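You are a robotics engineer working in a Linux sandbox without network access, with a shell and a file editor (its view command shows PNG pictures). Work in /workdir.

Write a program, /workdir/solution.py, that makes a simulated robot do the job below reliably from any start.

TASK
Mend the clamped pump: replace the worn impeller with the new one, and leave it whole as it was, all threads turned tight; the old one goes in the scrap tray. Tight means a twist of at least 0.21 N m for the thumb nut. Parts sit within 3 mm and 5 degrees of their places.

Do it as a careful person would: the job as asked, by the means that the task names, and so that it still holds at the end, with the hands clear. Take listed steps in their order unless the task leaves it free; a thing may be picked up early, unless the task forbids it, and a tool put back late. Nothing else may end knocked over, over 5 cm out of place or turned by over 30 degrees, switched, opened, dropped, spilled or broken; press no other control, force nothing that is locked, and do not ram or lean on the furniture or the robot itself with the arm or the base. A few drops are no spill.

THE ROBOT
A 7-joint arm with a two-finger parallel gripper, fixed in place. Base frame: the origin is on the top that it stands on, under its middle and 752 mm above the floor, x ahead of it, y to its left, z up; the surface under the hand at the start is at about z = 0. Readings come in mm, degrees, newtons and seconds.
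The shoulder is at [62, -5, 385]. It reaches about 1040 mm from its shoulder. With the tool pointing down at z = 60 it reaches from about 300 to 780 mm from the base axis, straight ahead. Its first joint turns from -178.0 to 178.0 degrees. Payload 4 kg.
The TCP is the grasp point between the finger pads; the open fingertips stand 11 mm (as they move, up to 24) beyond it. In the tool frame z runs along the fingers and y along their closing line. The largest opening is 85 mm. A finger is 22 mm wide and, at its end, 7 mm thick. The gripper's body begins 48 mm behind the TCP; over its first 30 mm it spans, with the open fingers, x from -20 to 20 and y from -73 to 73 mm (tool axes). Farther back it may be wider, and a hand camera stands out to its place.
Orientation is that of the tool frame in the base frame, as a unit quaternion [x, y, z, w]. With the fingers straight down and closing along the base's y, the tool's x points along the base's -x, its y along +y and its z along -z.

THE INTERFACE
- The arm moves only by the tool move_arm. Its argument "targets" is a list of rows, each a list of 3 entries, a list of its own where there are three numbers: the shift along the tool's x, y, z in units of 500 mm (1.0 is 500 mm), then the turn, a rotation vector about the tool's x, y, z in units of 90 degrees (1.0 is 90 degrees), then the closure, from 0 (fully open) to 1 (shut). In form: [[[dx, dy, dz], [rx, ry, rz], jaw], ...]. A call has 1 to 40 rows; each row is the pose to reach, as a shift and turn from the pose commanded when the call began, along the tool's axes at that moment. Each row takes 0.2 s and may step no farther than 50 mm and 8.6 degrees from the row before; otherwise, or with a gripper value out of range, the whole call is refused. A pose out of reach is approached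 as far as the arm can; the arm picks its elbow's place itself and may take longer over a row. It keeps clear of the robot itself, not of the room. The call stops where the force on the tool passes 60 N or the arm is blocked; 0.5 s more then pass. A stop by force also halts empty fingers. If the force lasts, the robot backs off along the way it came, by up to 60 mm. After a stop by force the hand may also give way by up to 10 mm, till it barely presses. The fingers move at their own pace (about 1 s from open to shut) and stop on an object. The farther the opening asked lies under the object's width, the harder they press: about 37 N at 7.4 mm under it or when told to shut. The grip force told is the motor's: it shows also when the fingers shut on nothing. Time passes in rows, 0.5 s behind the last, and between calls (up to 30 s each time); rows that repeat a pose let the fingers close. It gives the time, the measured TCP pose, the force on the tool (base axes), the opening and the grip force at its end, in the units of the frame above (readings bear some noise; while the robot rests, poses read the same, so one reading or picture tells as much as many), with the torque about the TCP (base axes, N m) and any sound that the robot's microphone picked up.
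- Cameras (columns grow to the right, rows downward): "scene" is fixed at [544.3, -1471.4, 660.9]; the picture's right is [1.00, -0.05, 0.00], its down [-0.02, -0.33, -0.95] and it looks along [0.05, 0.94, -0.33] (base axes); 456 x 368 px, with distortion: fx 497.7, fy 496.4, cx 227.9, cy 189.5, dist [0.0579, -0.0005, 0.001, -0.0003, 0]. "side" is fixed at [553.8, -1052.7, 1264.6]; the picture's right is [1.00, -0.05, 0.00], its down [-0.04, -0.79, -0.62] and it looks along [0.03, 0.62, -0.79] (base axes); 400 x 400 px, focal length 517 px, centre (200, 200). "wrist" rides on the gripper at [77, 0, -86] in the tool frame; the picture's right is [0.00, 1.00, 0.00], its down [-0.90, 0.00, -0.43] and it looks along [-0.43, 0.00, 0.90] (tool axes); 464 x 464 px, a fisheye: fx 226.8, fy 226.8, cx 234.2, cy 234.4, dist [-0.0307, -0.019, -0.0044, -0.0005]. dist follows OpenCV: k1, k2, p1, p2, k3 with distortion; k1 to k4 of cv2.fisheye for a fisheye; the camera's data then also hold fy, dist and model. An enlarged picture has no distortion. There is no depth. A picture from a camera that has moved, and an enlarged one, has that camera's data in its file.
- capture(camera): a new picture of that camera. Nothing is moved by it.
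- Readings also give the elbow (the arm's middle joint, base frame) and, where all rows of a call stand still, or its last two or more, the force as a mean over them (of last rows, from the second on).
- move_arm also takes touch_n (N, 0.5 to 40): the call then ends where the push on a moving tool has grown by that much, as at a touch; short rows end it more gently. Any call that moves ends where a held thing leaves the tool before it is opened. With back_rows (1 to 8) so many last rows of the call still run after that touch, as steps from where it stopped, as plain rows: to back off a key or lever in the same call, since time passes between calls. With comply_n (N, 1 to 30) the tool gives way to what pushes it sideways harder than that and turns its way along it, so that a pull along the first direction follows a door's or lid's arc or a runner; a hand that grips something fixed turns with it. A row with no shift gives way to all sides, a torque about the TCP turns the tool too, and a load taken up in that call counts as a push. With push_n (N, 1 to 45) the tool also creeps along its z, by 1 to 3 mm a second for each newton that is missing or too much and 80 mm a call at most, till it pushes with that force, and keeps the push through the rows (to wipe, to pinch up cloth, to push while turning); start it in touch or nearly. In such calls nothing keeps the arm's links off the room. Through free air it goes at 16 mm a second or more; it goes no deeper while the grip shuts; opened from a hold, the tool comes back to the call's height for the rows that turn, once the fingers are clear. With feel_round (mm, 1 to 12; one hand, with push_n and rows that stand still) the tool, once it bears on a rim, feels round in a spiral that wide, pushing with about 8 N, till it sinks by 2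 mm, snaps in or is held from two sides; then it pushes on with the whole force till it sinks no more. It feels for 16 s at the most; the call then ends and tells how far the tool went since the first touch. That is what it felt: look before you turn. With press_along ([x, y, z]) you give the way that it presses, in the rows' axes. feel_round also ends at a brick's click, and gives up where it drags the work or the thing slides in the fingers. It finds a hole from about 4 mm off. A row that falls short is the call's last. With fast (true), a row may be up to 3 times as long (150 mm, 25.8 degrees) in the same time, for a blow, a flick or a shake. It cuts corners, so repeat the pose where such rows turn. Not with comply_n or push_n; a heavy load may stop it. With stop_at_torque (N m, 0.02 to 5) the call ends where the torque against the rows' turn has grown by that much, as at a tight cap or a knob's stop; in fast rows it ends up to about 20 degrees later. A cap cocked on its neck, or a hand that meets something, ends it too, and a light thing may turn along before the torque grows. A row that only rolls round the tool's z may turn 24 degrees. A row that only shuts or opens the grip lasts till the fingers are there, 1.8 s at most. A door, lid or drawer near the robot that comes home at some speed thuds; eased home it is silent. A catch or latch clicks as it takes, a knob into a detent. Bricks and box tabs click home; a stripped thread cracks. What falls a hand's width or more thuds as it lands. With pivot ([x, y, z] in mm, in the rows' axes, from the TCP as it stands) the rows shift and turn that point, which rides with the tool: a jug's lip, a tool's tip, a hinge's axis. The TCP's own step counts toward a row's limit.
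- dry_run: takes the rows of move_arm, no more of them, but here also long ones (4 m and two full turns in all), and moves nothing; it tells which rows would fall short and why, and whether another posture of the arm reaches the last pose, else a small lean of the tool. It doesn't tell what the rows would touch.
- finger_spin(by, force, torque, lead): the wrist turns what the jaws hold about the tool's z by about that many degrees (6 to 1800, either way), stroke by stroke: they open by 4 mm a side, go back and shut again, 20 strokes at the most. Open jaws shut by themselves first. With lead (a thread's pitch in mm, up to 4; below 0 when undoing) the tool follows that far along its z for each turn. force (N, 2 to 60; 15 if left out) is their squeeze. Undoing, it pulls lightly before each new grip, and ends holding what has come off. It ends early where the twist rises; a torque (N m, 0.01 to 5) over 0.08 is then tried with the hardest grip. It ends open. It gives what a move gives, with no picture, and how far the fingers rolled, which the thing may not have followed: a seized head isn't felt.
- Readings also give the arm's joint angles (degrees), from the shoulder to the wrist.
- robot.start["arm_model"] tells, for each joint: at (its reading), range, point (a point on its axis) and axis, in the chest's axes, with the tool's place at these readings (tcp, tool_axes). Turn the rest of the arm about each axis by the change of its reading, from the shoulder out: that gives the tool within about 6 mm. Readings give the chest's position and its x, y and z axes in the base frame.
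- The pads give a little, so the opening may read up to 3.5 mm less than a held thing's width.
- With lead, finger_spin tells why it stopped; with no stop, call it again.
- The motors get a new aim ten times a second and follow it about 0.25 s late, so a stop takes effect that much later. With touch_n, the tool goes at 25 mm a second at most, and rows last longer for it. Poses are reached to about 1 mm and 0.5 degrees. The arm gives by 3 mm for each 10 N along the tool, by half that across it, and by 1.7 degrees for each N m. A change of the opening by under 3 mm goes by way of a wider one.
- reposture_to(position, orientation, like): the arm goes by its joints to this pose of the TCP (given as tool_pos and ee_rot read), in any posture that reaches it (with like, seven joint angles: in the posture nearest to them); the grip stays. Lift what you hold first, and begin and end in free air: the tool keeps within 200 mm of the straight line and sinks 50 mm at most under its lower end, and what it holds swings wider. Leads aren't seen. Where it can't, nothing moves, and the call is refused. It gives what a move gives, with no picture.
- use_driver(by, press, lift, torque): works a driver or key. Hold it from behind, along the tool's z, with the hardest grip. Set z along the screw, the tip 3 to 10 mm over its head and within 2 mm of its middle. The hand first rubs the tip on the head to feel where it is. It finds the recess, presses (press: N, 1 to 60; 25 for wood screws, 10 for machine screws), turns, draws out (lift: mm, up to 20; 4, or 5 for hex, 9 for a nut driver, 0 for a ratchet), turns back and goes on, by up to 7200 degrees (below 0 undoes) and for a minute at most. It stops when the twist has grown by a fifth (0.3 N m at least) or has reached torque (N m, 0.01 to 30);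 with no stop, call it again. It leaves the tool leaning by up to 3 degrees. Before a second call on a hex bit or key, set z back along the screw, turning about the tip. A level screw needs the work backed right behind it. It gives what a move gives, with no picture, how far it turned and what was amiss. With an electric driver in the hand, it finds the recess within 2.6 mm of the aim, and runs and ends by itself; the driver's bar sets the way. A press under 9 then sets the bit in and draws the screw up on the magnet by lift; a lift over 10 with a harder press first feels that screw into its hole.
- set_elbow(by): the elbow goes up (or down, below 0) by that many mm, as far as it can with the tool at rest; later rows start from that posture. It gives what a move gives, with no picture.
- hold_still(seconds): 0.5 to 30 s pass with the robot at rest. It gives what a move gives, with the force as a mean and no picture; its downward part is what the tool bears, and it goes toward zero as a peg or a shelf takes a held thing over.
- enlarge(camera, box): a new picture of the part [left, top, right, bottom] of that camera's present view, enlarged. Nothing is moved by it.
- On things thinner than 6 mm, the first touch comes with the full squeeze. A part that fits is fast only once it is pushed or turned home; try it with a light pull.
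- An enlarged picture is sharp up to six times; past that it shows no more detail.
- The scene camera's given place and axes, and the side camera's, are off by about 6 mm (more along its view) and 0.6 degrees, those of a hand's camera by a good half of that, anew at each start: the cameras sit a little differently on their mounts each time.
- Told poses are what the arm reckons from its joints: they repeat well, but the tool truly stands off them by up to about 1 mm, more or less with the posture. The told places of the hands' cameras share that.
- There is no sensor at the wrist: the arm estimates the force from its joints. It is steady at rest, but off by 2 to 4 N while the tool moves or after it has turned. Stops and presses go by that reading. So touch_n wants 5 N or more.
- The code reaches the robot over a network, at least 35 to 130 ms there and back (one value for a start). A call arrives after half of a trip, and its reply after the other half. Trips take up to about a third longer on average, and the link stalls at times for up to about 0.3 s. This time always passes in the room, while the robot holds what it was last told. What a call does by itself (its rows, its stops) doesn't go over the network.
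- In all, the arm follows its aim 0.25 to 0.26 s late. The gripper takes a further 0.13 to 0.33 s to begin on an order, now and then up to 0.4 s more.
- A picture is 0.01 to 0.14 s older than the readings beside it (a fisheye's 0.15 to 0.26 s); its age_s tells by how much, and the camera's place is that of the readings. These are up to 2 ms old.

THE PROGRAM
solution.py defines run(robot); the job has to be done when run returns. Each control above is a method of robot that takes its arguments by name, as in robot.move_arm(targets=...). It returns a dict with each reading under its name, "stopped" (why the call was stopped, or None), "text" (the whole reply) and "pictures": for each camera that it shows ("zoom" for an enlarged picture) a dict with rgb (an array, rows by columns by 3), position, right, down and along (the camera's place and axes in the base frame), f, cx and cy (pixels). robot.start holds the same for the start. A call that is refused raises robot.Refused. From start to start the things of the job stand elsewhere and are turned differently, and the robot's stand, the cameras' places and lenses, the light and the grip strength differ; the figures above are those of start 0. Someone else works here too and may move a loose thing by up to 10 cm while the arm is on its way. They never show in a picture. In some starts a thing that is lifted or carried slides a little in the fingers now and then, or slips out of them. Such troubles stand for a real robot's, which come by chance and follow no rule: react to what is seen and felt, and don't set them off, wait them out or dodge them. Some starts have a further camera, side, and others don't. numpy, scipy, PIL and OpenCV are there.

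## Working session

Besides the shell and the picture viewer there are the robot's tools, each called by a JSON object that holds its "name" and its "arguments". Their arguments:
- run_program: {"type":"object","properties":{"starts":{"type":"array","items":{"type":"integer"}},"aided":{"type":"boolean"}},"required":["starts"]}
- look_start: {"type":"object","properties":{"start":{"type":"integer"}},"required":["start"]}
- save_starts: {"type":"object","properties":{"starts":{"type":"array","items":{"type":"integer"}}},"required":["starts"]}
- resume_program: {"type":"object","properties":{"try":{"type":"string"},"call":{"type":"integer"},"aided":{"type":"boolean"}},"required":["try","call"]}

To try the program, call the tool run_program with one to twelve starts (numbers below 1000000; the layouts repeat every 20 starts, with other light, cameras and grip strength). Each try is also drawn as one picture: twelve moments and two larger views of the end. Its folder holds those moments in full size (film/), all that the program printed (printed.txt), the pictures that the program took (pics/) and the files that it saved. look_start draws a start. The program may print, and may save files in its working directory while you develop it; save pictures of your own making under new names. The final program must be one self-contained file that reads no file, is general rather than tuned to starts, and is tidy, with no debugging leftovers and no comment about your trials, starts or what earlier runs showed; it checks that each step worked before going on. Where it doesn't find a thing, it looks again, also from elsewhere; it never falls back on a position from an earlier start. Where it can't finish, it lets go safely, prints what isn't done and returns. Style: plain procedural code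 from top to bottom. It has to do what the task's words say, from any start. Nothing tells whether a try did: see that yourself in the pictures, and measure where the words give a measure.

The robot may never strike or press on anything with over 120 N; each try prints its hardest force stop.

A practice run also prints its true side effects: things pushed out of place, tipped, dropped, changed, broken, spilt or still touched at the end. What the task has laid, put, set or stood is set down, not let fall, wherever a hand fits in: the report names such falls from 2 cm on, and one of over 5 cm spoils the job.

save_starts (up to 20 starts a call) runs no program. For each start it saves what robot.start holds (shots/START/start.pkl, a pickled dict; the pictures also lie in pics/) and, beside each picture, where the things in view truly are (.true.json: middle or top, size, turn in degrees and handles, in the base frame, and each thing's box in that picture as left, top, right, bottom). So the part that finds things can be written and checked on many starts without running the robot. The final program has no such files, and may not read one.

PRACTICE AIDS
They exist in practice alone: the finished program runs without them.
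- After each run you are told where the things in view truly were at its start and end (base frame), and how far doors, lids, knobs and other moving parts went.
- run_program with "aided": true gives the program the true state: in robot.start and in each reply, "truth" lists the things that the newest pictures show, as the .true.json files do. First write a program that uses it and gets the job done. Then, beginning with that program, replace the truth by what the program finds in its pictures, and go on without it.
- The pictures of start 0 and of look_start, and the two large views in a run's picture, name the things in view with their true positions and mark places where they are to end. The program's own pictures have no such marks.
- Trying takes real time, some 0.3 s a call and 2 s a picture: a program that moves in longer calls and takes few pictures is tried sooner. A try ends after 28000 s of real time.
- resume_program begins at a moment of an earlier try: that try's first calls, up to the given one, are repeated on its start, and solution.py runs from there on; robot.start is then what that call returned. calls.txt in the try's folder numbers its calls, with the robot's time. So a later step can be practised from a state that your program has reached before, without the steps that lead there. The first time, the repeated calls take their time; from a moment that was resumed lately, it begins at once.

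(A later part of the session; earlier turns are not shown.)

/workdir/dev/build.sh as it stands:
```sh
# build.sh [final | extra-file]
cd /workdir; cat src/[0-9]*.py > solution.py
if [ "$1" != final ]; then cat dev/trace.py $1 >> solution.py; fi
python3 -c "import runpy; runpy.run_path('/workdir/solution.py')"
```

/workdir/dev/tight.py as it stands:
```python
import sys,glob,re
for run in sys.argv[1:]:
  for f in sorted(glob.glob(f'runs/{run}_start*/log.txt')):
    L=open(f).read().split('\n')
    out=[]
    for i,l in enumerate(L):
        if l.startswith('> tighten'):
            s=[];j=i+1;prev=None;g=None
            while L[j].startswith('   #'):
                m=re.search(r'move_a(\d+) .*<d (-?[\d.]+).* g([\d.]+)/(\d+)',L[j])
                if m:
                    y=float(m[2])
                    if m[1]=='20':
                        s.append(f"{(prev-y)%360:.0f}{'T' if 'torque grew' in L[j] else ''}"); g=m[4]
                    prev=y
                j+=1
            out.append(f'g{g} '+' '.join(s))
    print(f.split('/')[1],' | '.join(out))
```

{"name": "resume_program", "arguments": {"try": "033_start57", "call": 296, "aided": true}}

```text
start 57: the program ran to its end; ended at 1096 s after 353 calls; force stops 0; side effects: none; picture: runs/035_start57/film.png
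truly, at the start (base frame, mm): new impeller middle [675.0, 159.0, 12.0], turned 95.0 degrees; strainer cover middle [570.0, 265.0, 196.0], turned 0.0 degrees; thumb nut middle [516.0, 265.0, 212.0], turned 0.0 degrees; thumb nut middle [624.0, 265.0, 212.0], turned 0.0 degrees; scrap tray top [250.0, 300.0, 4.0], turned 0.0 degrees
truly, at the end (base frame, mm): strainer cover middle [570.0, 265.0, 196.0], turned 0.0 degrees; thumb nut middle [516.0, 265.0, 212.0], turned 4.0 degrees; thumb nut middle [624.0, 265.0, 212.0], turned 48.0 degrees; worn impeller middle [250.0, 301.0, 16.0], turned 28.0 degrees; scrap tray top [250.0, 300.0, 4.0], turned 0.0 degrees; leaflet middle [861.0, 492.0, 133.0], turned 11.0 degrees; scrap tray middle [250.0, 300.0, 18.0], turned 0.0 degrees
45(0.05,0.02,-0.00) 38(0.12,0.03,0.02) 31(0.02,-0.05,-0.04) 25(0.21,-0.01,0.03) 21(0.25,0.09,0.15) 16(0.31,0.20,0.08) 12(0.33,0.10,0.01) 12(0.28,0.14,0.08) 12(0.27,0.08,-0.01) 11(0.33,0.02,0.02) 11(0.34,0.29,0.24) 10(0.25,0.10,0.01) 10(0.35,0.28,0.07) 10(0.30,0.18,0.15)
back 47.0
40(0.08,0.05,0.03) 33(0.04,-0.04,0.01) 27(0.10,0.05,0.03) 22(0.21,0.22,-0.11) 21(0.20,0.09,-0.09) 17(0.39,0.20,0.23) 13(0.33,0.04,0.18) 13(0.20,0.08,0.12) 13(0.28,0.18,0.03) 12(0.24,0.04,0.26) 12(0.24,-0.08,0.05) 11(0.23,-0.02,0.15) 11(0.16,-0.06,-0.01) 10(0.26,0.08,0.00)
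back 49.0
42(0.06,0.06,0.05) 35(0.03,0.03,-0.01) 29(0.22,0.01,0.08) 22(0.25,0.05,-0.14) 20(0.20,-0.10,-0.09) 17(0.24,-0.19,0.16) 14(0.45,0.25,-0.04) 13(0.23,0.11,0.08) 13(0.29,0.07,0.26) 12(0.29,0.02,0.03) 12(0.26,-0.02,0.07) 11(0.11,-0.06,0.10) 10(0.08,-0.11,-0.16) 10(0.29,0.18,0.08)
back 48.0
```

```bash
cd /workdir && for s in 55 63; do n=$(grep -n "check_grip () -> False" runs/033_start$s/log.txt | head -1 | cut -d: -f1); sed -n "$((n-22)),$((n+32))p" runs/033_start$s/log.txt | grep -v "  #.*move_a1 " | cut -c1-220; echo; done
```

```text
  . refine pic175 impeller (([571.1 -460.3 53.7] <u -8.6 t-8.3,-13.6>) 0.47)
  . refine pic175 ? (([582.5 -464.4 52.4] <u 20.9 t-11.2,-7.8>) 0.30)
  . refine pic175 impeller (([576.1 -455.7 48.5] <u 1.1 t-7.6,-12.1>) 0.27)
  . refine pic175 ? (([582.0 -463.2 44.1] <u 24.2 t-9.7,-8.9>) 0.30)
  . refine pic175 impeller (([568.7 -450.2 60.2] <u 0.8 t10.6,12.2>) 0.41)
  . refine pic175 ? (([567.4 -449.0 56.2] <u 5.7 t13.1,15.4>) 0.38)
  . refine pic175 impeller (([566.9 -448.5 55.3] <u 1.9 t12.1,13.4>) 0.37)
  . refine pic175 ? (([566.4 -448.5 53.6] <u 8.6 t12.1,19.1>) 0.39)
  . refine pic175 impeller (([565.6 -447.6 45.6] <u 3.9 t9.9,11.8>) 0.41)
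  . refine pic175 ? (([566.0 -448.0 49.7] <u -9.6 t9.7,12.6>) 0.26)
  . refine pic175 impeller (([571.1 -463.3 59.6] <u 18.5 t-20.1,-15.0>) 0.38)
  . refine pic175 ? (([586.1 -465.5 61.2] <u 25.1 t-12.6,-24.7>) 0.34)
  . refine pic175 impeller (([572.0 -462.1 51.3] <u 23.5 t-18.0,-19.1>) 0.41)
  . refine pic175 ? (([584.8 -464.9 56.2] <u 23.7 t-14.0,-22.0>) 0.32)
  . refine pic175 impeller (([571.9 -461.0 46.0] <u -10.9 t-14.0,-18.3>) 0.42)
  . refine pic175 ? (([582.5 -464.5 46.8] <u 11.1 t-18.3,-17.6>) 0.37)
  . refine pic175 impeller (([566.1 -448.1 59.6] <u 0.8 t14.9,17.4>) 0.42)
  . refine pic175 ? (([567.3 -449.8 59.1] <u 8.0 t11.4,21.9>) 0.42)
  . refine pic175 impeller (([564.7 -446.8 51.7] <u 3.1 t14.5,17.3>) 0.40)
  . refine pic175 ? (([566.3 -447.8 54.8] <u 7.3 t18.4,19.7>) 0.37)
  . refine pic175 impeller (([570.3 -454.6 47.9] <u 24.7 t17.5,18.9>) 0.24)
  . refine pic175 ? (([566.0 -446.8 50.4] <u 23.2 t17.1,15.6>) 0.33)
= check_grip () -> False
= grip ([-9.6 0.1 40.5] <d -45.2 t0.0,-20.3>) part ([569.6 -459.9 55.3] <u 3.2 t0.1,0.1>) [('new impeller', [569.0, -459.0, 68.0], 123.0, 0), ('worn impeller', [390.0, 36.0, 16.0], -24.0, 0)]
> put_down (([566.4 -456.5 41.3] <d -42.0 t-13.6,-15.1>) [570.0 -460.0 0.0] 4.50) #175 t=374.7 real=428
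   #176 move_a22 t=382.3 ([566.9 -456.7 41.1] <d -42.0 t-13.5,-14.9>) F[-0.1 0.6 0.3] Tz-0.16 g20.1/44 q[-52, 65, -20, 77, 42, 24, -32] ez562 stopped in row 22: touch
= lower (([566.4 -456.5 41.3] <d -42.0 t-13.6,-15.1>) 7) -> -0.20
   #178 move_a4 t=384.9 ([566.1 -456.2 95.5] <d -42.0 t-13.5,-15.0>) F[-0.9 -0.5 0.7] Tz-0.16 g33.5/0 q[-54, 60, -22, 78, 40, 29, -29] ez597 
= put_down  -> True
> pick_up (new impeller) #178 t=384.9 real=439
= grasp_for (new impeller ([570.4 -460.1 0.0] <u 3.2 t0.0,0.0>) ()) -> (([570.4 -460.1 38.5] <d -41.8 t-0.0,0.0>) 19.60)
   #179 move_a3 t=386.3 ([570.6 -459.5 93.1] <d -41.6 t-0.2,-0.2>) F[0.3 0.6 0.7] Tz-0.04 g36.0/0 q[-48, 72, -21, 42, 21, 68, -8] ez517 
  . refine pic181 impeller (([570.6 -460.0 0.2] <u 3.4 t-0.0,0.3>) 0.85)
  . refine pic181 ? (([567.3 -456.6 5.9] <u 2.2 t0.5,-4.0>) 0.27)
= fit_upright (pic181 impeller [570.4 -460.1 0.0] 18) -> ([570.6 -459.9 0.0] <u 3.4 t0.0,0.0>)
= grasp_for (new impeller ([570.6 -459.9 0.0] <u 3.4 t0.0,0.0>) () ([570.4 -460.1 38.5] <d -41.8 t-0.0,0.0>)) -> (([570.6 -459.9 38.5] <d -41.6 t-0.0,0.0>) 19.60)
   #182 move_a7 t=389.3 ([570.6 -460.3 62.4] <d -41.6 t-0.3,-0.1>) F[-0.5 0.3 0.8] Tz-0.02 g36.0/0 q[-48, 75, -20, 42, 22, 66, -8] ez499 
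   #183 move_a8 t=391.5 ([570.5 -459.4 38.1] <d -41.6 t0.2,-0.1>) F[-0.2 -1.5 -0.1] Tz-0.04 g36.0/0 q[-48, 77, -20, 41, 21, 64, -8] ez482 
= lower (([570.6 -459.9 38.5] <d -41.6 t-0.0,0.0>) 10) -> -0.40
= take_hold (new impeller ([570.6 -459.9 0.0] <u 3.4 t0.0,0.0>) 19.60) -> True
> draw_off (15.00) #184 t=393.0 real=447
   #185 move_a4 t=394.4 ([570.3 -460.0 53.8] <d -41.6 t0.2,-0.1>) F[0.8 -0.3 -1.7] Tz-0.26 g20.1/44 q[-48, 76, -20, 41, 21, 66, -8] ez492 
> slide_on (([591.4 -216.3 172.0] <u 15.0 t0.0,0.0>) 192.00 15) #185 t=394.4 real=449
   #186 move_a17 t=398.5 ([592.3 -216.3 279.3] <d -30.0 t0.0,0.0>) F[0.7 -0.2 -3.0] Tz-0.22 g20.1/44 q[-35, 44, -26, 68, 19, 71, -20] ez687 
   #187 move_a13 t=401.6 ([591.6 -216.1 239.9] <d -30.0 t0.1,0.1>) F[0.0 0.1 1.0] Tz0.05 g20.1/44 q[-35, 47, -24, 72, 19, 66, -21] ez676 
= lower (([591.4 -216.1 240.3] <d -29.9 t0.2,-0.0>) 10) -> -0.40
  . refine pic189 impeller (([592.1 -215.9 201.6] <u 15.3 t-0.3,0.4>) 0.95)
  . refine pic189 ? (([599.5 -215.9 202.5] <u -19.5 t-6.6,2.5>) 0.29)
= fit_freely (pic189 impeller list21 8) -> ([592.1 -215.9 201.6] <u 15.3 t-0.3,0.4>)
= check_grip () -> True
= grip ([0.0 -0.2 39.0] <d -45.3 t-0.6,-0.1>) part ([592.1 -215.9 201.6] <u 15.3 t-0.3,0.4>) [('new impeller', [591.0, -216.0, 214.0], 135.0, 0), ('worn impeller', [390.0, 36.0, 16.0], -24.0, 0)]

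  . refine pic176 impeller (([60.3 -680.9 54.9] <u 10.7 t-12.4,-2.0>) 0.43)
  . refine pic176 ? (([66.2 -692.6 51.6] <u 21.6 t-13.5,-2.1>) 0.22)
  . refine pic176 impeller (([67.0 -681.2 45.7] <u 13.3 t-14.4,-1.7>) 0.24)
  . refine pic176 ? (([65.9 -692.3 47.2] <u 33.3 t-15.4,-1.0>) 0.22)
  . refine pic176 impeller (([50.9 -674.3 57.4] <u 31.9 t20.0,1.4>) 0.21)
  . refine pic176 ? (([66.4 -671.4 54.7] <u 18.3 t14.6,1.6>) 0.31)
  . refine pic176 impeller (([61.1 -680.7 56.5] <u 41.5 t19.3,8.5>) 0.36)
  . refine pic176 ? (([66.7 -670.7 51.9] <u 17.7 t14.5,-0.4>) 0.31)
  . refine pic176 impeller (([67.3 -668.7 47.9] <u 14.2 t16.7,-2.0>) 0.24)
  . refine pic176 ? (([53.7 -669.4 48.0] <u -17.6 t16.3,1.0>) 0.21)
  . refine pic176 impeller (([58.9 -682.7 57.8] <u 29.9 t-23.3,3.5>) 0.26)
  . refine pic176 ? (([65.0 -695.2 57.4] <u 24.2 t-28.9,1.7>) 0.25)
  . refine pic176 impeller (([60.3 -682.7 48.5] <u -10.1 t-26.9,-0.7>) 0.40)
  . refine pic176 ? (([66.5 -695.6 57.6] <u 36.9 t-26.5,-4.1>) 0.24)
  . refine pic176 impeller (([60.5 -682.8 47.2] <u 3.9 t-25.7,-2.9>) 0.21)
  . refine pic176 ? (([66.1 -693.4 49.4] <u 25.9 t-25.0,-5.0>) 0.23)
  . refine pic176 impeller (([63.3 -678.2 57.6] <u -15.7 t25.5,2.8>) 0.15)
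  . refine pic176 ? (([66.6 -670.4 56.6] <u 16.3 t24.3,-0.3>) 0.29)
  . refine pic176 impeller (([63.1 -678.7 52.1] <u 42.7 t22.4,4.0>) 0.19)
  . refine pic176 ? (([66.7 -668.9 51.2] <u 17.2 t24.9,-0.9>) 0.29)
  . refine pic176 impeller (([65.9 -664.6 43.9] <u 15.3 t23.8,1.4>) 0.29)
  . refine pic176 ? (([54.2 -668.2 49.3] <u 38.0 t26.8,-2.3>) 0.21)
= check_grip () -> False
= grip ([-8.9 0.0 39.7] <d -105.1 t0.1,-20.5>) part ([59.9 -680.5 55.1] <u 14.9 t0.0,0.1>) [('new impeller', [60.0, -680.0, 67.0], -165.0, 0), ('worn impeller', [300.0, -251.0, 16.0], -61.0, 0)]
> put_down (([60.1 -674.5 40.3] <d -90.0 t-20.5,0.1>) [60.0 -680.0 0.0] 4.50) #176 t=386.9 real=431
   #177 move_a22 t=394.5 ([59.8 -674.6 40.1] <d -90.0 t-20.4,0.1>) F[-0.1 -0.6 -2.0] Tz0.08 g20.0/38 q[-96, 64, -12, 79, 30, 19, -24] ez574 stopped in row 22: touch
= lower (([60.1 -674.5 40.3] <d -90.0 t-20.5,0.1>) 7) -> -0.20
   #179 move_a4 t=397.1 ([60.0 -673.5 94.8] <d -90.0 t-20.4,0.1>) F[0.7 -1.6 -0.6] Tz-0.18 g34.0/0 q[-98, 58, -14, 80, 28, 24, -22] ez610 
= put_down  -> True
> pick_up (new impeller) #179 t=397.1 real=442
= grasp_for (new impeller ([59.7 -680.1 0.0] <u 15.1 t0.0,0.0>) ()) -> (([59.7 -680.1 38.5] <d -89.9 t-0.0,0.0>) 19.60)
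   #180 move_a3 t=399.3 ([60.0 -679.8 93.9] <d -89.8 t-0.1,-0.2>) F[1.1 -1.6 -1.5] Tz-0.16 g36.0/0 q[-94, 70, -12, 45, 12, 66, -5] ez530 
  . refine pic182 impeller (([59.8 -679.9 -0.3] <u 14.9 t0.2,0.0>) 0.86)
  . refine pic182 ? (([59.5 -676.7 7.3] <u 15.7 t-6.6,4.3>) 0.27)
= fit_upright (pic182 impeller [59.7 -680.1 0.0] 18) -> ([59.8 -680.1 0.0] <u 14.9 t0.0,0.0>)
= grasp_for (new impeller ([59.8 -680.1 0.0] <u 14.9 t0.0,0.0>) () ([59.7 -680.1 38.5] <d -89.9 t-0.0,0.0>)) -> (([59.8 -680.1 38.5] <d -90.1 t0.0,0.0>) 19.60)
   #183 move_a7 t=402.4 ([59.5 -680.1 61.8] <d -89.8 t-0.1,-0.2>) F[0.2 -1.6 0.0] Tz0.2 g36.0/0 q[-94, 73, -11, 45, 12, 63, -5] ez512 
   #184 move_a8 t=404.6 ([59.6 -680.0 38.1] <d -89.8 t-0.1,-0.2>) F[1.1 -0.6 -0.8] Tz0.11 g36.0/0 q[-94, 75, -11, 44, 12, 61, -5] ez496 
= lower (([59.8 -680.1 38.5] <d -90.1 t0.0,0.0>) 10) -> -0.40
= take_hold (new impeller ([59.8 -680.1 0.0] <u 14.9 t0.0,0.0>) 19.60) -> True
> draw_off (15.00) #185 t=406.4 real=450
   #186 move_a4 t=407.8 ([59.7 -680.2 53.6] <d -89.8 t-0.6,0.1>) F[2.3 0.1 -2.6] Tz-0.25 g20.0/38 q[-94, 73, -11, 46, 12, 62, -5] ez509 
> slide_on (([265.2 -570.0 172.0] <u -30.1 t0.0,0.0>) 192.00 15) #186 t=407.8 real=451
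   #187 move_a17 t=412.0 ([265.3 -571.4 278.8] <d -75.0 t-0.4,0.3>) F[2.6 1.0 -2.2] Tz-0.17 g20.0/38 q[-77, 47, -15, 60, 12, 74, -12] ez671 
   #188 move_a13 t=415.2 ([265.6 -571.1 239.6] <d -75.0 t-0.3,0.2>) F[1.7 -3.5 0.5] Tz0.18 g20.0/38 q[-77, 49, -15, 63, 12, 69, -12] ez660 
= lower (([265.2 -570.5 240.5] <d -74.9 t-0.5,0.1>) 10) -> -0.90
  . refine pic190 impeller (([265.5 -569.6 201.1] <u 30.1 t0.4,0.6>) 0.93)
  . refine pic190 ? (([272.7 -576.4 204.4] <u 5.1 t-1.5,-3.7>) 0.34)
= fit_freely (pic190 impeller list21 8) -> ([265.5 -569.6 201.1] <u 30.1 t0.4,0.6>)
= check_grip () -> True
= grip ([-1.8 -0.4 38.9] <d -105.1 t-0.2,-0.9>) part ([265.5 -569.6 201.1] <u 30.1 t0.4,0.6>) [('new impeller', [266.0, -570.0, 214.0], -150.0, 0), ('worn impeller', [300.0, -251.0, 16.0], -61.0, 0)]
```

```bash
cd /workdir && n=$(grep -n "> examine" runs/033_start58/log.txt | head -1 | cut -d: -f1); sed -n "$((n-40)),$((n+20))p" runs/033_start58/log.txt | grep -v "  #.*move_a1 " | cut -c1-200
```

```text
sed: invalid option -- '1'
Usage: sed [OPTION]... {script-only-if-no-other-script} [input-file]...

  -n, --quiet, --silent
                 suppress automatic printing of pattern space
      --debug
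                 annotate program execution
  -e script, --expression=script
                 add the script to the commands to be executed
  -f script-file, --file=script-file
                 add the contents of script-file to the commands to be executed
  --follow-symlinks
                 follow symlinks when processing in place
  -i[SUFFIX], --in-place[=SUFFIX]
                 edit files in place (makes backup if SUFFIX supplied)
  -l N, --line-length=N
                 specify the desired line-wrap length for the 'l' command
  --posix
                 disable all GNU extensions.
  -E, -r, --regexp-extended
                 use extended regular expressions in the script
                 (for portability use POSIX -E).
  -s, --separate
                 consider files as separate rather than as a single,
                 continuous long stream.
      --sandbox
                 operate in sandbox mode (disable e/r/w commands).
  -u, --unbuffered
                 load minimal amounts of data from the input files and flush
                 the output buffers more often
  -z, --null-data
                 separate lines by NUL characters
      --help     display this help and exit
      --version  output version information and exit

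If no -e, --expression, -f, or --file option is given, then the first
non-option argument is taken as the sed script to interpret.  All
remaining arguments are names of input files; if no input files are
specified, then the standard input is read.

GNU sed home page: <https://www.gnu.org/software/sed/>.
General help using GNU software: <https://www.gnu.org/gethelp/>.
```

```bash
cd /workdir && grep -n "examine\|> look_for\|> park\|^!" runs/033_start58/log.txt | cut -c1-200; cat dev/audit.py | head -40
```

```text
21:> look_for (new impeller) #19 t=26.4 real=41
26:> examine (new impeller ([600.9 371.5 0.0] <u 0.0 t0.0,0.0>)) #23 t=28.9 real=47
37:= examine  -> ([584.7 375.9 0.6] <u -54.7 t-0.1,-0.2>)
41:> look_for (new impeller) #34 t=60.3 real=79
50:> look_for (tray) #38 t=62.1 real=84
61:> look_for (tray) #49 t=78.1 real=103
102:> park () #84 t=179.4 real=207
162:> park () #129 t=305.5 real=332
194:> park () #143 t=334.6 real=365
260:> look_for (new impeller) #173 t=385.4 real=431
282:> park () #184 t=404.9 real=452
import sys,re,glob,collections,numpy as np
for f in sorted(glob.glob(f'/workdir/runs/{sys.argv[1]}_*/log.txt')):
    L=open(f).read().split('\n'); step=''; c=collections.Counter(); notes=[]; fmax=(0,'')
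    for l in L:
        if l.startswith('> '):
            c[l.split()[1]]+=1
            if l.split()[1] in 'find take_off measure scrap put_on screw_on recover tighten'.split(): step=l[2:l.index(')')+1]
        m=re.search(r'F\[([^\]]*)\]',l)
        if l.startswith('   #') and m:
            F=np.linalg.norm([float(x) for x in m.group(1).split()])
            if F>fmax[0]: fmax=(round(float(F),1),l.split()[0],step)
            if re.search('blocked|out of reach|heard|stopped in',l) and not re.search('touch|torque grew|held thing|set_el',l): notes.append(step+' '+l.split()[0]+' '+l[l.index(' ez')+6:][:70])
            if 'torque grew' in l: c['tq']+=1
            if 'touch' in l: c['touch']+=1
        if l.endswith('-> False'): notes.append(step+' '+l.split()[1]+' False')
        if l.startswith('! ') and l.split()[1] in 'find take_off measure scrap put_on screw_on recover'.split(): notes.append(l[:80])
        if 'CRASH' in l: notes.append('CRASH')
    print(f.split('/')[-2],'Fmax',fmax,{k:c[k] for k in 'look_for examine pick_up park slide_on draw_off tq touch'.split()})
    for n in notes: print('     ',n)
```

```bash
cd /workdir && sed -n "21,50p;248,300p" runs/033_start58/log.txt | grep -v "  #.*move_a1 " | cut -c1-220
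```

```text
> look_for (new impeller) #19 t=26.4 real=41
= guesses_in (pic22 new impeller ([469.4 265.2 172.0] <u -180.0 t0.0,0.0>)) -> (([600.9 371.5 0.0] <u 0.0 t0.0,0.0>))
  . refine pic23 impeller (([584.6 376.2 -0.2] <u 2.0 t-0.1,0.1>) 0.35)
> examine (new impeller ([600.9 371.5 0.0] <u 0.0 t0.0,0.0>)) #23 t=28.9 real=47
   #24 move_a33 t=37.2 ([607.9 364.9 156.0] <d 134.6 t-0.2,0.1>) F[-0.3 1.6 1.2] Tz-0.21 g85.2/0 q[29, 62, -12, 51, 12, 68, 95] ez583 
   #27 move_a38 t=46.6 ([597.7 380.7 138.7] <d -65.6 t-0.1,-0.2>) F[-0.4 1.3 2.8] Tz-0.25 g85.2/0 q[43, 63, 20, 53, -19, 67, -91] ez574 
   #30 move_a23 t=52.9 ([593.1 365.6 138.5] <d 34.3 t-0.1,-0.0>) F[-1.2 1.9 3.7] Tz-0.26 g85.2/0 q[36, 61, 3, 57, -3, 63, 2] ez591 
= fit_silhouettes ((pic26 pic29 pic32) impeller [600.9 371.5 0.0] ((impeller ([469.4 265.2 172.0] <u -180.0 t0.0,0.0>)) (nut ([415.4 265.2 204.0] <u 0.0 t0.0,0.0>)) (nut ([523.4 265.3 204.0] <u 0.0 t0.0,0.0>)))) -> ([584
  . refine pic26 impeller (([584.7 375.9 0.6] <u -54.7 t-0.1,-0.2>) 0.94)
  . refine pic26 ? (([584.4 376.6 -4.0] <u -59.0 t2.2,0.5>) 0.57)
= fit_freely (pic26 impeller (([584.8 375.7 3.6] <u -33.3 t6.8,-3.1>) ([584.5 375.1 3.6] <u -33.3 t0.0,-0.0>)) 8) -> ([584.7 375.9 0.6] <u -54.7 t-0.1,-0.2>)
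= examine  -> ([584.7 375.9 0.6] <u -54.7 t-0.1,-0.2>)
= look_for  -> ([584.7 375.9 0.6] <u -54.7 t-0.1,-0.2>)
   #33 move_a8 t=59.4 ([521.1 330.5 319.8] <d 35.7 t0.2,-0.3>) F[-0.5 2.1 2.8] Tz-0.3 g85.2/0 q[36, 39, 2, 67, -1, 74, 1] ez714 
> look_for (new impeller) #34 t=60.3 real=79
= guesses_in (pic37 new impeller ([584.7 375.9 0.6] <u -54.7 t-0.1,-0.2>)) -> (([584.8 376.2 0.0] <u 0.0 t0.0,0.0>))
  . refine pic38 impeller (([584.8 375.9 1.6] <u 5.4 t0.1,-0.0>) 0.99)
  . refine pic38 ? (([584.6 376.3 -2.0] <u 4.4 t3.2,1.5>) 0.54)
= fit_upright (pic38 impeller [584.8 376.2 0.0] 25) -> ([584.8 375.9 0.0] <u 5.4 t0.0,0.0>)
= look_for  -> ([584.8 375.9 0.0] <u 5.4 t0.0,0.0>)
> find (tray) #38 t=62.1 real=84
> look_for (tray) #38 t=62.1 real=84
  . refine pic169 impeller (([150.2 301.7 4.4] <u -16.8 t-0.2,0.0>) 0.96)
  . refine pic169 ? (([147.9 294.3 7.1] <u -14.7 t-11.1,-1.9>) 0.36)
= fit_upright (pic169 impeller [150.6 301.6 4.0] 18) -> ([150.2 301.6 4.0] <u -16.8 t0.0,0.0>)
= lies_in_tray (worn impeller) -> True
> put_on (new impeller) #170 t=378.8 real=426
> pick_up (new impeller) #170 t=378.8 real=426
= grasp_for (new impeller ([584.8 375.9 0.0] <u 5.4 t0.0,0.0>) ()) -> (([584.8 375.9 38.5] <d 35.4 t-0.0,-0.0>) 19.60)
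   #171 move_a22 t=384.5 ([584.8 377.5 92.7] <d 35.6 t0.0,0.0>) F[0.1 0.5 1.5] Tz-0.04 g36.0/0 q[24, 68, -29, 57, 30, 62, -16] ez547 
  . refine pic173 impeller (([557.9 380.1 -0.0] <u 12.0 t0.0,0.0>) 0.00)
  . refine pic173 impeller (([581.5 364.4 -0.0] <u -0.6 t0.0,0.0>) 0.00)
  . refine pic173 ? (([584.1 379.3 0.0] <u -12.6 t0.0,0.0>) 0.00)
> look_for (new impeller) #173 t=385.4 real=431
   #174 move_a9 t=388.4 ([522.2 330.8 320.1] <d 35.6 t0.0,-0.1>) F[-0.7 0.3 0.2] Tz-0.05 g36.0/0 q[19, 43, -34, 65, 23, 78, -15] ez694 
= guesses_in (pic176 new impeller ([584.8 375.9 0.0] <u 5.4 t0.0,0.0>)) -> (([550.7 436.3 0.0] <u 0.0 t0.0,0.0>))
  . refine pic177 impeller (([550.1 436.8 1.0] <u 4.2 t0.2,0.0>) 0.96)
  . refine pic177 ? (([550.6 436.1 -2.8] <u -0.4 t-1.1,-1.3>) 0.64)
= fit_upright (pic177 impeller [550.7 436.3 0.0] 25) -> ([550.1 436.8 0.0] <u 4.2 t0.0,0.0>)
= look_for  -> ([550.1 436.8 0.0] <u 4.2 t0.0,0.0>)
= grasp_for (new impeller ([550.1 436.8 0.0] <u 4.2 t0.0,0.0>) ()) -> (([551.9 431.7 40.3] <d -70.8 t18.9,6.6>) 19.60)
   #178 move_a25 t=396.2 ([557.8 413.9 90.8] <d -70.9 t19.1,6.8>) F[0.2 0.0 1.0] Tz0.2 g36.0/0 q[22, 64, -18, 66, -5, 48, -97] ez568 
  . refine pic180 impeller (([549.5 437.8 -0.5] <u 4.2 t0.4,0.1>) 0.83)
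  . refine pic180 ? (([550.5 431.2 0.0] <u -14.7 t-2.7,-0.1>) 0.29)
= fit_upright (pic180 impeller [550.1 436.8 0.0] 18) -> ([549.7 437.2 0.0] <u 4.2 t0.0,0.0>)
= grasp_for (new impeller ([549.7 437.2 0.0] <u 4.2 t0.0,0.0>) () ([551.9 431.7 40.3] <d -70.8 t18.9,6.6>)) -> (([551.5 432.0 40.3] <d -70.8 t18.9,6.6>) 19.60)
   #181 move_a7 t=399.6 ([553.9 424.3 62.1] <d -70.9 t19.0,6.8>) F[0.1 -0.5 -0.7] Tz0.04 g36.0/0 q[23, 67, -18, 65, -5, 45, -97] ez549 
   #182 move_a8 t=401.8 ([550.9 431.7 40.2] <d -70.8 t18.6,6.5>) F[-0.2 0.2 -0.3] Tz0.05 g36.0/0 q[25, 70, -17, 64, -5, 44, -98] ez534 
= lower (([551.5 432.0 40.3] <d -70.8 t18.9,6.6>) 10) -> -0.08
= take_hold (new impeller ([549.7 437.2 0.0] <u 4.2 t0.0,0.0>) 19.60) -> True
> draw_off (15.00) #183 t=403.4 real=450
   #184 move_a4 t=404.9 ([551.6 432.1 55.4] <d -70.8 t18.6,6.5>) F[-1.7 -1.4 0.2] Tz-0.24 g19.9/36 q[25, 68, -17, 64, -5, 45, -98] ez544 
> park () #184 t=404.9 real=452
= free_spot (new impeller 300) -> [330.0 500.0 0.0]
= placing_hand ([330.0 500.0 0.0]) -> ([332.9 504.8 40.5] <d 61.6 t-17.4,9.3>)
   #185 move_a40 t=413.8 ([333.1 504.5 170.7] <d 61.7 t-17.6,9.4>) F[-0.8 -0.5 1.0] Tz-0.01 g19.9/36 q[53, 68, -30, 43, 25, 94, -11] ez545 
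   #186 move_a3 t=415.1 ([332.9 505.2 95.6] <d 61.6 t-17.5,9.4>) F[-1.4 -0.1 0.1] Tz0.15 g19.9/36 q[53, 74, -28, 45, 26, 86, -11] ez507 
  . refine pic188 impeller (([329.2 500.0 54.6] <u 137.6 t-0.3,0.8>) 0.85)
  . refine pic188 ? (([333.0 504.6 52.6] <u 155.3 t-2.9,-1.7>) 0.33)
= fit_freely (pic188 impeller list21 8) -> ([329.2 500.0 54.6] <u 137.6 t-0.3,0.8>)
= check_grip () -> True
= grip ([8.2 -1.1 40.6] <d -76.2 t0.7,19.2>) part ([329.2 500.0 54.6] <u 137.6 t-0.3,0.8>) [('new impeller', [331.0, 501.0, 67.0], 137.0, 0), ('worn impeller', [151.0, 301.0, 16.0], 43.0, 0)]
= placing_hand ([330.0 500.0 0.0]) -> ([333.2 504.7 41.1] <d 61.6 t-17.2,8.5>)
> put_down (([333.2 504.7 41.1] <d 61.6 t-17.2,8.5>) [330.0 500.0 0.0] 4.50) #189 t=417.2 real=468
   #190 move_a22 t=422.3 ([333.2 504.7 40.2] <d 61.6 t-17.2,8.8>) F[-0.3 -0.3 0.9] Tz0.03 g19.9/36 q[53, 78, -28, 45, 27, 81, -12] ez476 stopped in row 22: touch
= lower (([333.2 504.7 41.1] <d 61.6 t-17.2,8.5>) 7) -> -0.88
   #192 move_a4 t=425.0 ([332.8 504.2 95.3] <d 61.6 t-17.2,8.8>) F[-1.1 0.0 -1.0] Tz-0.03 g34.1/0 q[52, 73, -29, 46, 26, 85, -12] ez511 
= put_down  -> True
```

```bash
cd /workdir && bash dev/build.sh
```

```text
(no output)
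```

{"name": "run_program", "arguments": {"starts": [1004,1005,1006,1007,1008,1009,1010,1011,1012,1013,1014,1015], "aided": true}}

```text
start 1004: the program ran to its end; ended at 720 s after 313 calls; force stops 0; side effects: none; picture: runs/036_start1004/film.png
truly, at the start (base frame, mm): new impeller middle [697.0, -375.0, 12.0], turned 171.0 degrees; strainer cover middle [590.0, -216.0, 196.0], turned -45.0 degrees; thumb nut middle [552.0, -177.0, 212.0], turned -45.0 degrees; thumb nut middle [629.0, -254.0, 212.0], turned -45.0 degrees; scrap tray top [389.0, 35.0, 4.0], turned -45.0 degrees; scrap tray middle [389.0, 35.0, 18.0], turned -45.0 degrees; submersible pump middle [639.0, 242.0, 140.0], turned -41.0 degrees
truly, at the end (base frame, mm): new impeller middle [591.0, -216.0, 184.0], turned -165.0 degrees; strainer cover middle [591.0, -216.0, 196.0], turned -45.0 degrees; thumb nut middle [552.0, -177.0, 212.0], turned -40.0 degrees; thumb nut middle [629.0, -254.0, 212.0], turned -33.0 degrees; worn impeller middle [390.0, 36.0, 16.0], turned -24.0 degrees; scrap tray top [389.0, 35.0, 4.0], turned -45.0 degrees
The pump is whole with its new impeller, and the worn one is in the scrap tray.
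real time 1043

start 1005: the program ran to its end; ended at 700 s after 319 calls; force stops 0; side effects: none; picture: runs/036_start1005/film.png
truly, at the start (base frame, mm): new impeller middle [458.0, 626.0, 12.0], turned -4.0 degrees; strainer cover middle [286.0, 520.0, 196.0], turned 45.0 degrees; thumb nut middle [248.0, 482.0, 212.0], turned 45.0 degrees; thumb nut middle [324.0, 558.0, 212.0], turned 45.0 degrees; scrap tray top [228.0, 385.0, 4.0], turned 147.0 degrees; submersible pump middle [-268.0, 492.0, 140.0], turned 39.0 degrees; submersible pump middle [-171.0, 568.0, 140.0], turned 49.0 degrees
truly, at the end (base frame, mm): new impeller middle [286.0, 520.0, 184.0], turned -15.0 degrees; strainer cover middle [286.0, 520.0, 196.0], turned 45.0 degrees; thumb nut middle [248.0, 482.0, 212.0], turned 46.0 degrees; thumb nut middle [324.0, 558.0, 212.0], turned 67.0 degrees; worn impeller middle [239.0, 367.0, 16.0], turned 19.0 degrees; scrap tray top [228.0, 385.0, 4.0], turned 147.0 degrees; scrap tray middle [228.0, 385.0, 18.0], turned 147.0 degrees; leaflet middle [334.0, 884.0, 133.0], turned 53.0 degrees
The pump is whole with its new impeller, and the worn one is in the scrap tray.
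real time 1028

start 1006: the program ran to its end; ended at 783 s after 371 calls; force stops 0; side effects: none; picture: runs/036_start1006/film.png
truly, at the start (base frame, mm): new impeller middle [642.0, -247.0, 12.0], turned 30.0 degrees; strainer cover middle [484.0, -180.0, 196.0], turned -45.0 degrees; thumb nut middle [446.0, -142.0, 212.0], turned -45.0 degrees; thumb nut middle [523.0, -219.0, 212.0], turned -45.0 degrees; scrap tray top [283.0, 71.0, 4.0], turned -45.0 degrees
truly, at the end (base frame, mm): new impeller middle [484.0, -180.0, 184.0], turned 14.0 degrees; strainer cover middle [485.0, -181.0, 196.0], turned -45.0 degrees; thumb nut middle [446.0, -142.0, 212.0], turned -38.0 degrees; thumb nut middle [523.0, -219.0, 212.0], turned -21.0 degrees; worn impeller middle [304.0, 63.0, 16.0], turned -15.0 degrees; scrap tray top [283.0, 71.0, 4.0], turned -45.0 degrees
! scrap Slipped the worn impeller slipped out of the fingers
! put_on Slipped the cover slipped out of the fingers
The pump is whole with its new impeller, and the worn one is in the scrap tray.
real time 1177

start 1007: the program ran to its end; ended at 705 s after 337 calls; force stops 0; side effects: none; picture: runs/036_start1007/film.png
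truly, at the start (base frame, mm): new impeller middle [624.0, 282.0, 12.0], turned -107.0 degrees; strainer cover middle [470.0, 265.0, 196.0], turned 0.0 degrees; thumb nut middle [416.0, 265.0, 212.0], turned 0.0 degrees; thumb nut middle [524.0, 265.0, 212.0], turned 0.0 degrees; scrap tray top [150.0, 300.0, 4.0], turned 0.0 degrees
truly, at the end (base frame, mm): new impeller middle [470.0, 265.0, 184.0], turned -120.0 degrees; strainer cover middle [470.0, 265.0, 196.0], turned 0.0 degrees; thumb nut middle [416.0, 265.0, 212.0], turned 14.0 degrees; thumb nut middle [524.0, 265.0, 212.0], turned 6.0 degrees; worn impeller middle [150.0, 301.0, 16.0], turned 43.0 degrees; scrap tray top [150.0, 300.0, 4.0], turned 0.0 degrees; leaflet middle [767.0, 503.0, 133.0], turned -4.0 degrees
The pump is whole with its new impeller, and the worn one is in the scrap tray.
real time 1056

start 1008: the program ran to its end; ended at 731 s after 337 calls; force stops 0; side effects: none; picture: runs/036_start1008/film.png
truly, at the start (base frame, mm): new impeller middle [692.0, 277.0, 12.0], turned 51.0 degrees; strainer cover middle [470.0, 265.0, 196.0], turned 0.0 degrees; thumb nut middle [416.0, 265.0, 212.0], turned 0.0 degrees; thumb nut middle [524.0, 265.0, 212.0], turned 0.0 degrees; scrap tray top [150.0, 300.0, 4.0], turned 0.0 degrees
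truly, at the end (base frame, mm): new impeller middle [470.0, 265.0, 184.0], turned 60.0 degrees; strainer cover middle [471.0, 265.0, 196.0], turned 0.0 degrees; thumb nut middle [416.0, 265.0, 212.0], turned 18.0 degrees; thumb nut middle [524.0, 265.0, 212.0], turned 19.0 degrees; worn impeller middle [149.0, 302.0, 16.0], turned 43.0 degrees; scrap tray top [150.0, 300.0, 4.0], turned 0.0 degrees
The pump is whole with its new impeller, and the worn one is in the scrap tray.
real time 1195

start 1009: the program ran to its end; ended at 718 s after 326 calls; force stops 0; side effects: none; picture: runs/036_start1009/film.png
truly, at the start (base frame, mm): new impeller middle [600.0, 222.0, 12.0], turned -12.0 degrees; strainer cover middle [470.0, 215.0, 196.0], turned 0.0 degrees; thumb nut middle [416.0, 215.0, 212.0], turned 0.0 degrees; thumb nut middle [524.0, 215.0, 212.0], turned 0.0 degrees; scrap tray top [150.0, 250.0, 4.0], turned 0.0 degrees
truly, at the end (base frame, mm): new impeller middle [470.0, 215.0, 184.0], turned -60.0 degrees; strainer cover middle [470.0, 215.0, 196.0], turned 0.0 degrees; thumb nut middle [416.0, 215.0, 212.0], turned 8.0 degrees; thumb nut middle [524.0, 215.0, 212.0], turned 22.0 degrees; worn impeller middle [169.0, 259.0, 16.0], turned 37.0 degrees; scrap tray top [150.0, 250.0, 4.0], turned 0.0 degrees; leaflet middle [802.0, 415.0, 133.0], turned -3.0 degrees
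The pump is whole with its new impeller, and the worn one is in the scrap tray.
real time 1101

start 1010: the program ran to its end; ended at 750 s after 362 calls; force stops 0; side effects: none; picture: runs/036_start1010/film.png
truly, at the start (base frame, mm): new impeller middle [325.0, 287.0, 12.0], turned 137.0 degrees; strainer cover middle [265.0, 430.0, 196.0], turned -90.0 degrees; thumb nut middle [265.0, 484.0, 212.0], turned -90.0 degrees; thumb nut middle [265.0, 376.0, 212.0], turned -90.0 degrees; scrap tray top [300.0, 750.0, 4.0], turned -90.0 degrees
truly, at the end (base frame, mm): new impeller middle [265.0, 430.0, 184.0], turned 150.0 degrees; strainer cover middle [265.0, 431.0, 196.0], turned -90.0 degrees; thumb nut middle [265.0, 484.0, 212.0], turned -70.0 degrees; thumb nut middle [265.0, 376.0, 212.0], turned -55.0 degrees; worn impeller middle [291.0, 731.0, 16.0], turned -91.0 degrees; scrap tray top [300.0, 750.0, 4.0], turned -90.0 degrees
! take_off Slipped the first nut slipped out of the fingers
The pump is whole with its new impeller, and the worn one is in the scrap tray.
real time 1160

start 1011: the program ran to its end; ended at 911 s after 431 calls; force stops 0; side effects: none; picture: runs/036_start1011/film.png
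truly, at the start (base frame, mm): new impeller middle [0.0, -421.0, 12.0], turned -98.0 degrees; strainer cover middle [117.0, -491.0, 196.0], turned 135.0 degrees; thumb nut middle [155.0, -530.0, 212.0], turned 135.0 degrees; thumb nut middle [78.0, -453.0, 212.0], turned 135.0 degrees; scrap tray top [318.0, -742.0, 4.0], turned 135.0 degrees
truly, at the end (base frame, mm): new impeller middle [117.0, -492.0, 184.0], turned -105.0 degrees; strainer cover middle [116.0, -492.0, 196.0], turned 135.0 degrees; thumb nut middle [155.0, -530.0, 212.0], turned -128.0 degrees; thumb nut middle [78.0, -453.0, 212.0], turned -168.0 degrees; worn impeller middle [317.0, -718.0, 16.0], turned 154.0 degrees; scrap tray top [318.0, -742.0, 4.0], turned 135.0 degrees; leaflet middle [-231.0, -426.0, 133.0], turned 134.0 degrees
! take_off Slipped the first nut slipped out of the fingers
! take_off Slipped the first nut slipped out of the fingers
! screw_on Slipped the second nut slipped out of the fingers
The pump is whole with its new impeller, and the worn one is in the scrap tray.
real time 1343

start 1012: the program ran to its end; ended at 742 s after 319 calls; force stops 0; side effects: none; picture: runs/036_start1012/film.png
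truly, at the start (base frame, mm): new impeller middle [661.0, 215.0, 12.0], turned 156.0 degrees; strainer cover middle [520.0, 165.0, 196.0], turned 0.0 degrees; thumb nut middle [466.0, 165.0, 212.0], turned 0.0 degrees; thumb nut middle [574.0, 165.0, 212.0], turned 0.0 degrees; scrap tray top [200.0, 200.0, 4.0], turned 0.0 degrees
truly, at the end (base frame, mm): new impeller middle [520.0, 165.0, 184.0], turned -120.0 degrees; strainer cover middle [520.0, 165.0, 196.0], turned 0.0 degrees; thumb nut middle [466.0, 165.0, 212.0], turned 7.0 degrees; thumb nut middle [574.0, 165.0, 212.0], turned 24.0 degrees; worn impeller middle [221.0, 211.0, 16.0], turned 38.0 degrees; scrap tray top [200.0, 200.0, 4.0], turned 0.0 degrees; leaflet middle [768.0, 394.0, 133.0], turned 4.0 degrees
The pump is whole with its new impeller, and the worn one is in the scrap tray.
real time 1185

start 1013: the program ran to its end; ended at 719 s after 327 calls; force stops 0; side effects: none; picture: runs/036_start1013/film.png
truly, at the start (base frame, mm): new impeller middle [543.0, 130.0, 12.0], turned 137.0 degrees; strainer cover middle [520.0, 265.0, 196.0], turned 0.0 degrees; thumb nut middle [466.0, 265.0, 212.0], turned 0.0 degrees; thumb nut middle [574.0, 265.0, 212.0], turned 0.0 degrees; scrap tray top [200.0, 300.0, 4.0], turned 0.0 degrees
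truly, at the end (base frame, mm): new impeller middle [520.0, 265.0, 184.0], turned 120.0 degrees; strainer cover middle [521.0, 265.0, 196.0], turned 0.0 degrees; thumb nut middle [466.0, 265.0, 212.0], turned 9.0 degrees; thumb nut middle [574.0, 265.0, 212.0], turned 7.0 degrees; worn impeller middle [202.0, 301.0, 16.0], turned 35.0 degrees; scrap tray top [200.0, 300.0, 4.0], turned 0.0 degrees; leaflet middle [749.0, 551.0, 133.0], turned 15.0 degrees
The pump is whole with its new impeller, and the worn one is in the scrap tray.
real time 1111

start 1014: the program ran to its end; ended at 655 s after 291 calls; force stops 0; side effects: none; picture: runs/036_start1014/film.png
truly, at the start (base frame, mm): new impeller middle [359.0, 211.0, 12.0], turned -152.0 degrees; strainer cover middle [520.0, 165.0, 196.0], turned 0.0 degrees; thumb nut middle [466.0, 165.0, 212.0], turned 0.0 degrees; thumb nut middle [574.0, 165.0, 212.0], turned 0.0 degrees; scrap tray top [200.0, 200.0, 4.0], turned 0.0 degrees; submersible pump middle [231.0, 522.0, 140.0], turned 4.0 degrees; submersible pump middle [109.0, 537.0, 140.0], turned -6.0 degrees; submersible pump middle [-8.0, 529.0, 140.0], turned 8.0 degrees
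truly, at the end (base frame, mm): new impeller middle [520.0, 165.0, 184.0], turned 180.0 degrees; strainer cover middle [521.0, 165.0, 196.0], turned 0.0 degrees; thumb nut middle [466.0, 165.0, 212.0], turned 6.0 degrees; thumb nut middle [574.0, 165.0, 212.0], turned 21.0 degrees; worn impeller middle [220.0, 210.0, 16.0], turned 38.0 degrees; scrap tray top [200.0, 200.0, 4.0], turned 0.0 degrees; leaflet middle [866.0, 298.0, 133.0], turned 19.0 degrees
The pump is whole with its new impeller, and the worn one is in the scrap tray.
real time 941

start 1015: the program ran to its end; ended at 790 s after 370 calls; force stops 0; side effects: none; picture: runs/036_start1015/film.png
truly, at the start (base frame, mm): new impeller middle [654.0, -497.0, 12.0], turned 128.0 degrees; strainer cover middle [590.0, -216.0, 196.0], turned -45.0 degrees; thumb nut middle [552.0, -177.0, 212.0], turned -45.0 degrees; thumb nut middle [629.0, -254.0, 212.0], turned -45.0 degrees; scrap tray top [389.0, 35.0, 4.0], turned -45.0 degrees
truly, at the end (base frame, mm): new impeller middle [591.0, -216.0, 184.0], turned 135.0 degrees; strainer cover middle [591.0, -216.0, 196.0], turned -45.0 degrees; thumb nut middle [552.0, -177.0, 212.0], turned -45.0 degrees; thumb nut middle [629.0, -254.0, 212.0], turned 10.0 degrees; worn impeller middle [390.0, 36.0, 16.0], turned -24.0 degrees; scrap tray top [389.0, 35.0, 4.0], turned -45.0 degrees; leaflet middle [947.0, -316.0, 133.0], turned -48.0 degrees
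! take_off Slipped the second nut slipped out of the fingers
The pump is whole with its new impeller, and the worn one is in the scrap tray.
real time 1228
```

```bash
cd /workdir && python3 dev/tight.py 036; for d in runs/036_*; do echo -n "$d: "; grep "^= grip.*thumb nut" $d/log.txt | grep -o "23[0-9].0\], [-0-9.]*" | cut -d, -f2 | tr '\n' ' '; echo; done; python3 dev/audit.py 036
```

```text
036_start1004 g37 180 8T 12T | g38 180 2T 4T
036_start1005 g36 180 14T 3T | g36 180 10T 10T
036_start1006 g47 180 6T 12T | g47 180 4T 4T
036_start1007 g36 180 15T 14T | g36 180 16T 1T
036_start1008 g39 180 180 9T 3T | g39 180 3T 22T
036_start1009 g34 180 12T 14T | g35 180 8T 11T
036_start1010 g40 180 9T 9T | g40 180 5T 6T
036_start1011 g44 180 179 3T 1T | g44 180 9T 2T
036_start1012 g38 180 3T 7T | g38 180 180 3T 4T
036_start1013 g40 180 3T 16T | g39 180 11T 13T
036_start1014 g48 180 6T 7T | g48 180 3T 7T
036_start1015 g42 180 5T 179 18T | g42 180 1T 2T
runs/036_start1004:  -9.0  -6.0 
runs/036_start1005:  73.0  95.0 
runs/036_start1006:  -7.0  6.0 
runs/036_start1007:  34.0 
runs/036_start1008:  48.0  46.0 
runs/036_start1009:  37.0  49.0 
runs/036_start1010:  -40.0  -27.0 
runs/036_start1011:  -93.0  -140.0 
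runs/036_start1012:  36.0  53.0 
runs/036_start1013:  38.0  35.0 
runs/036_start1014:  38.0  49.0 
runs/036_start1015:  -13.0  37.0 
036_start1004 Fmax (12.0, '#275', 'screw_on (second nut)') {'look_for': 4, 'examine': 0, 'pick_up': 6, 'park': 3, 'slide_on': 4, 'draw_off': 8, 'tq': 4, 'touch': 4}
036_start1005 Fmax (14.7, '#61', 'take_off (first nut)') {'look_for': 4, 'examine': 0, 'pick_up': 6, 'park': 3, 'slide_on': 4, 'draw_off': 8, 'tq': 4, 'touch': 4}
036_start1006 Fmax (13.2, '#72', 'take_off (first nut)') {'look_for': 6, 'examine': 1, 'pick_up': 8, 'park': 3, 'slide_on': 5, 'draw_off': 10, 'tq': 4, 'touch': 6}
      ! scrap Slipped the worn impeller slipped out of the fingers
      ! put_on Slipped the cover slipped out of the fingers
036_start1007 Fmax (14.6, '#56', 'take_off (first nut)') {'look_for': 4, 'examine': 0, 'pick_up': 6, 'park': 3, 'slide_on': 4, 'draw_off': 9, 'tq': 4, 'touch': 8}
036_start1008 Fmax (18.3, '#119', 'take_off (second nut)') {'look_for': 4, 'examine': 0, 'pick_up': 6, 'park': 3, 'slide_on': 4, 'draw_off': 8, 'tq': 4, 'touch': 5}
036_start1009 Fmax (13.7, '#60', 'take_off (first nut)') {'look_for': 5, 'examine': 0, 'pick_up': 6, 'park': 3, 'slide_on': 4, 'draw_off': 8, 'tq': 4, 'touch': 5}
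      put_on (cover) take_hold False
036_start1010 Fmax (15.8, '#117', 'take_off (second nut)') {'look_for': 7, 'examine': 0, 'pick_up': 7, 'park': 4, 'slide_on': 4, 'draw_off': 9, 'tq': 4, 'touch': 6}
      ! take_off Slipped the first nut slipped out of the fingers
      take_off (cover) put_down False
      screw_on (second nut) take_hold False
036_start1011 Fmax (12.5, '#394', 'screw_on (second nut)') {'look_for': 10, 'examine': 3, 'pick_up': 10, 'park': 7, 'slide_on': 5, 'draw_off': 13, 'tq': 4, 'touch': 8}
      ! take_off Slipped the first nut slipped out of the fingers
      ! take_off Slipped the first nut slipped out of the fingers
      ! screw_on Slipped the second nut slipped out of the fingers
036_start1012 Fmax (11.1, '#278', 'screw_on (second nut)') {'look_for': 4, 'examine': 0, 'pick_up': 6, 'park': 3, 'slide_on': 4, 'draw_off': 8, 'tq': 4, 'touch': 6}
036_start1013 Fmax (11.8, '#81', 'take_off (first nut)') {'look_for': 4, 'examine': 1, 'pick_up': 6, 'park': 3, 'slide_on': 4, 'draw_off': 8, 'tq': 4, 'touch': 5}
036_start1014 Fmax (12.2, '#60', 'take_off (first nut)') {'look_for': 4, 'examine': 0, 'pick_up': 6, 'park': 3, 'slide_on': 4, 'draw_off': 8, 'tq': 4, 'touch': 5}
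036_start1015 Fmax (10.8, '#61', 'take_off (first nut)') {'look_for': 6, 'examine': 0, 'pick_up': 8, 'park': 5, 'slide_on': 4, 'draw_off': 10, 'tq': 4, 'touch': 5}
      ! take_off Slipped the second nut slipped out of the fingers
      put_on (new impeller) take_hold False
      put_on (new impeller) check_grip False
```

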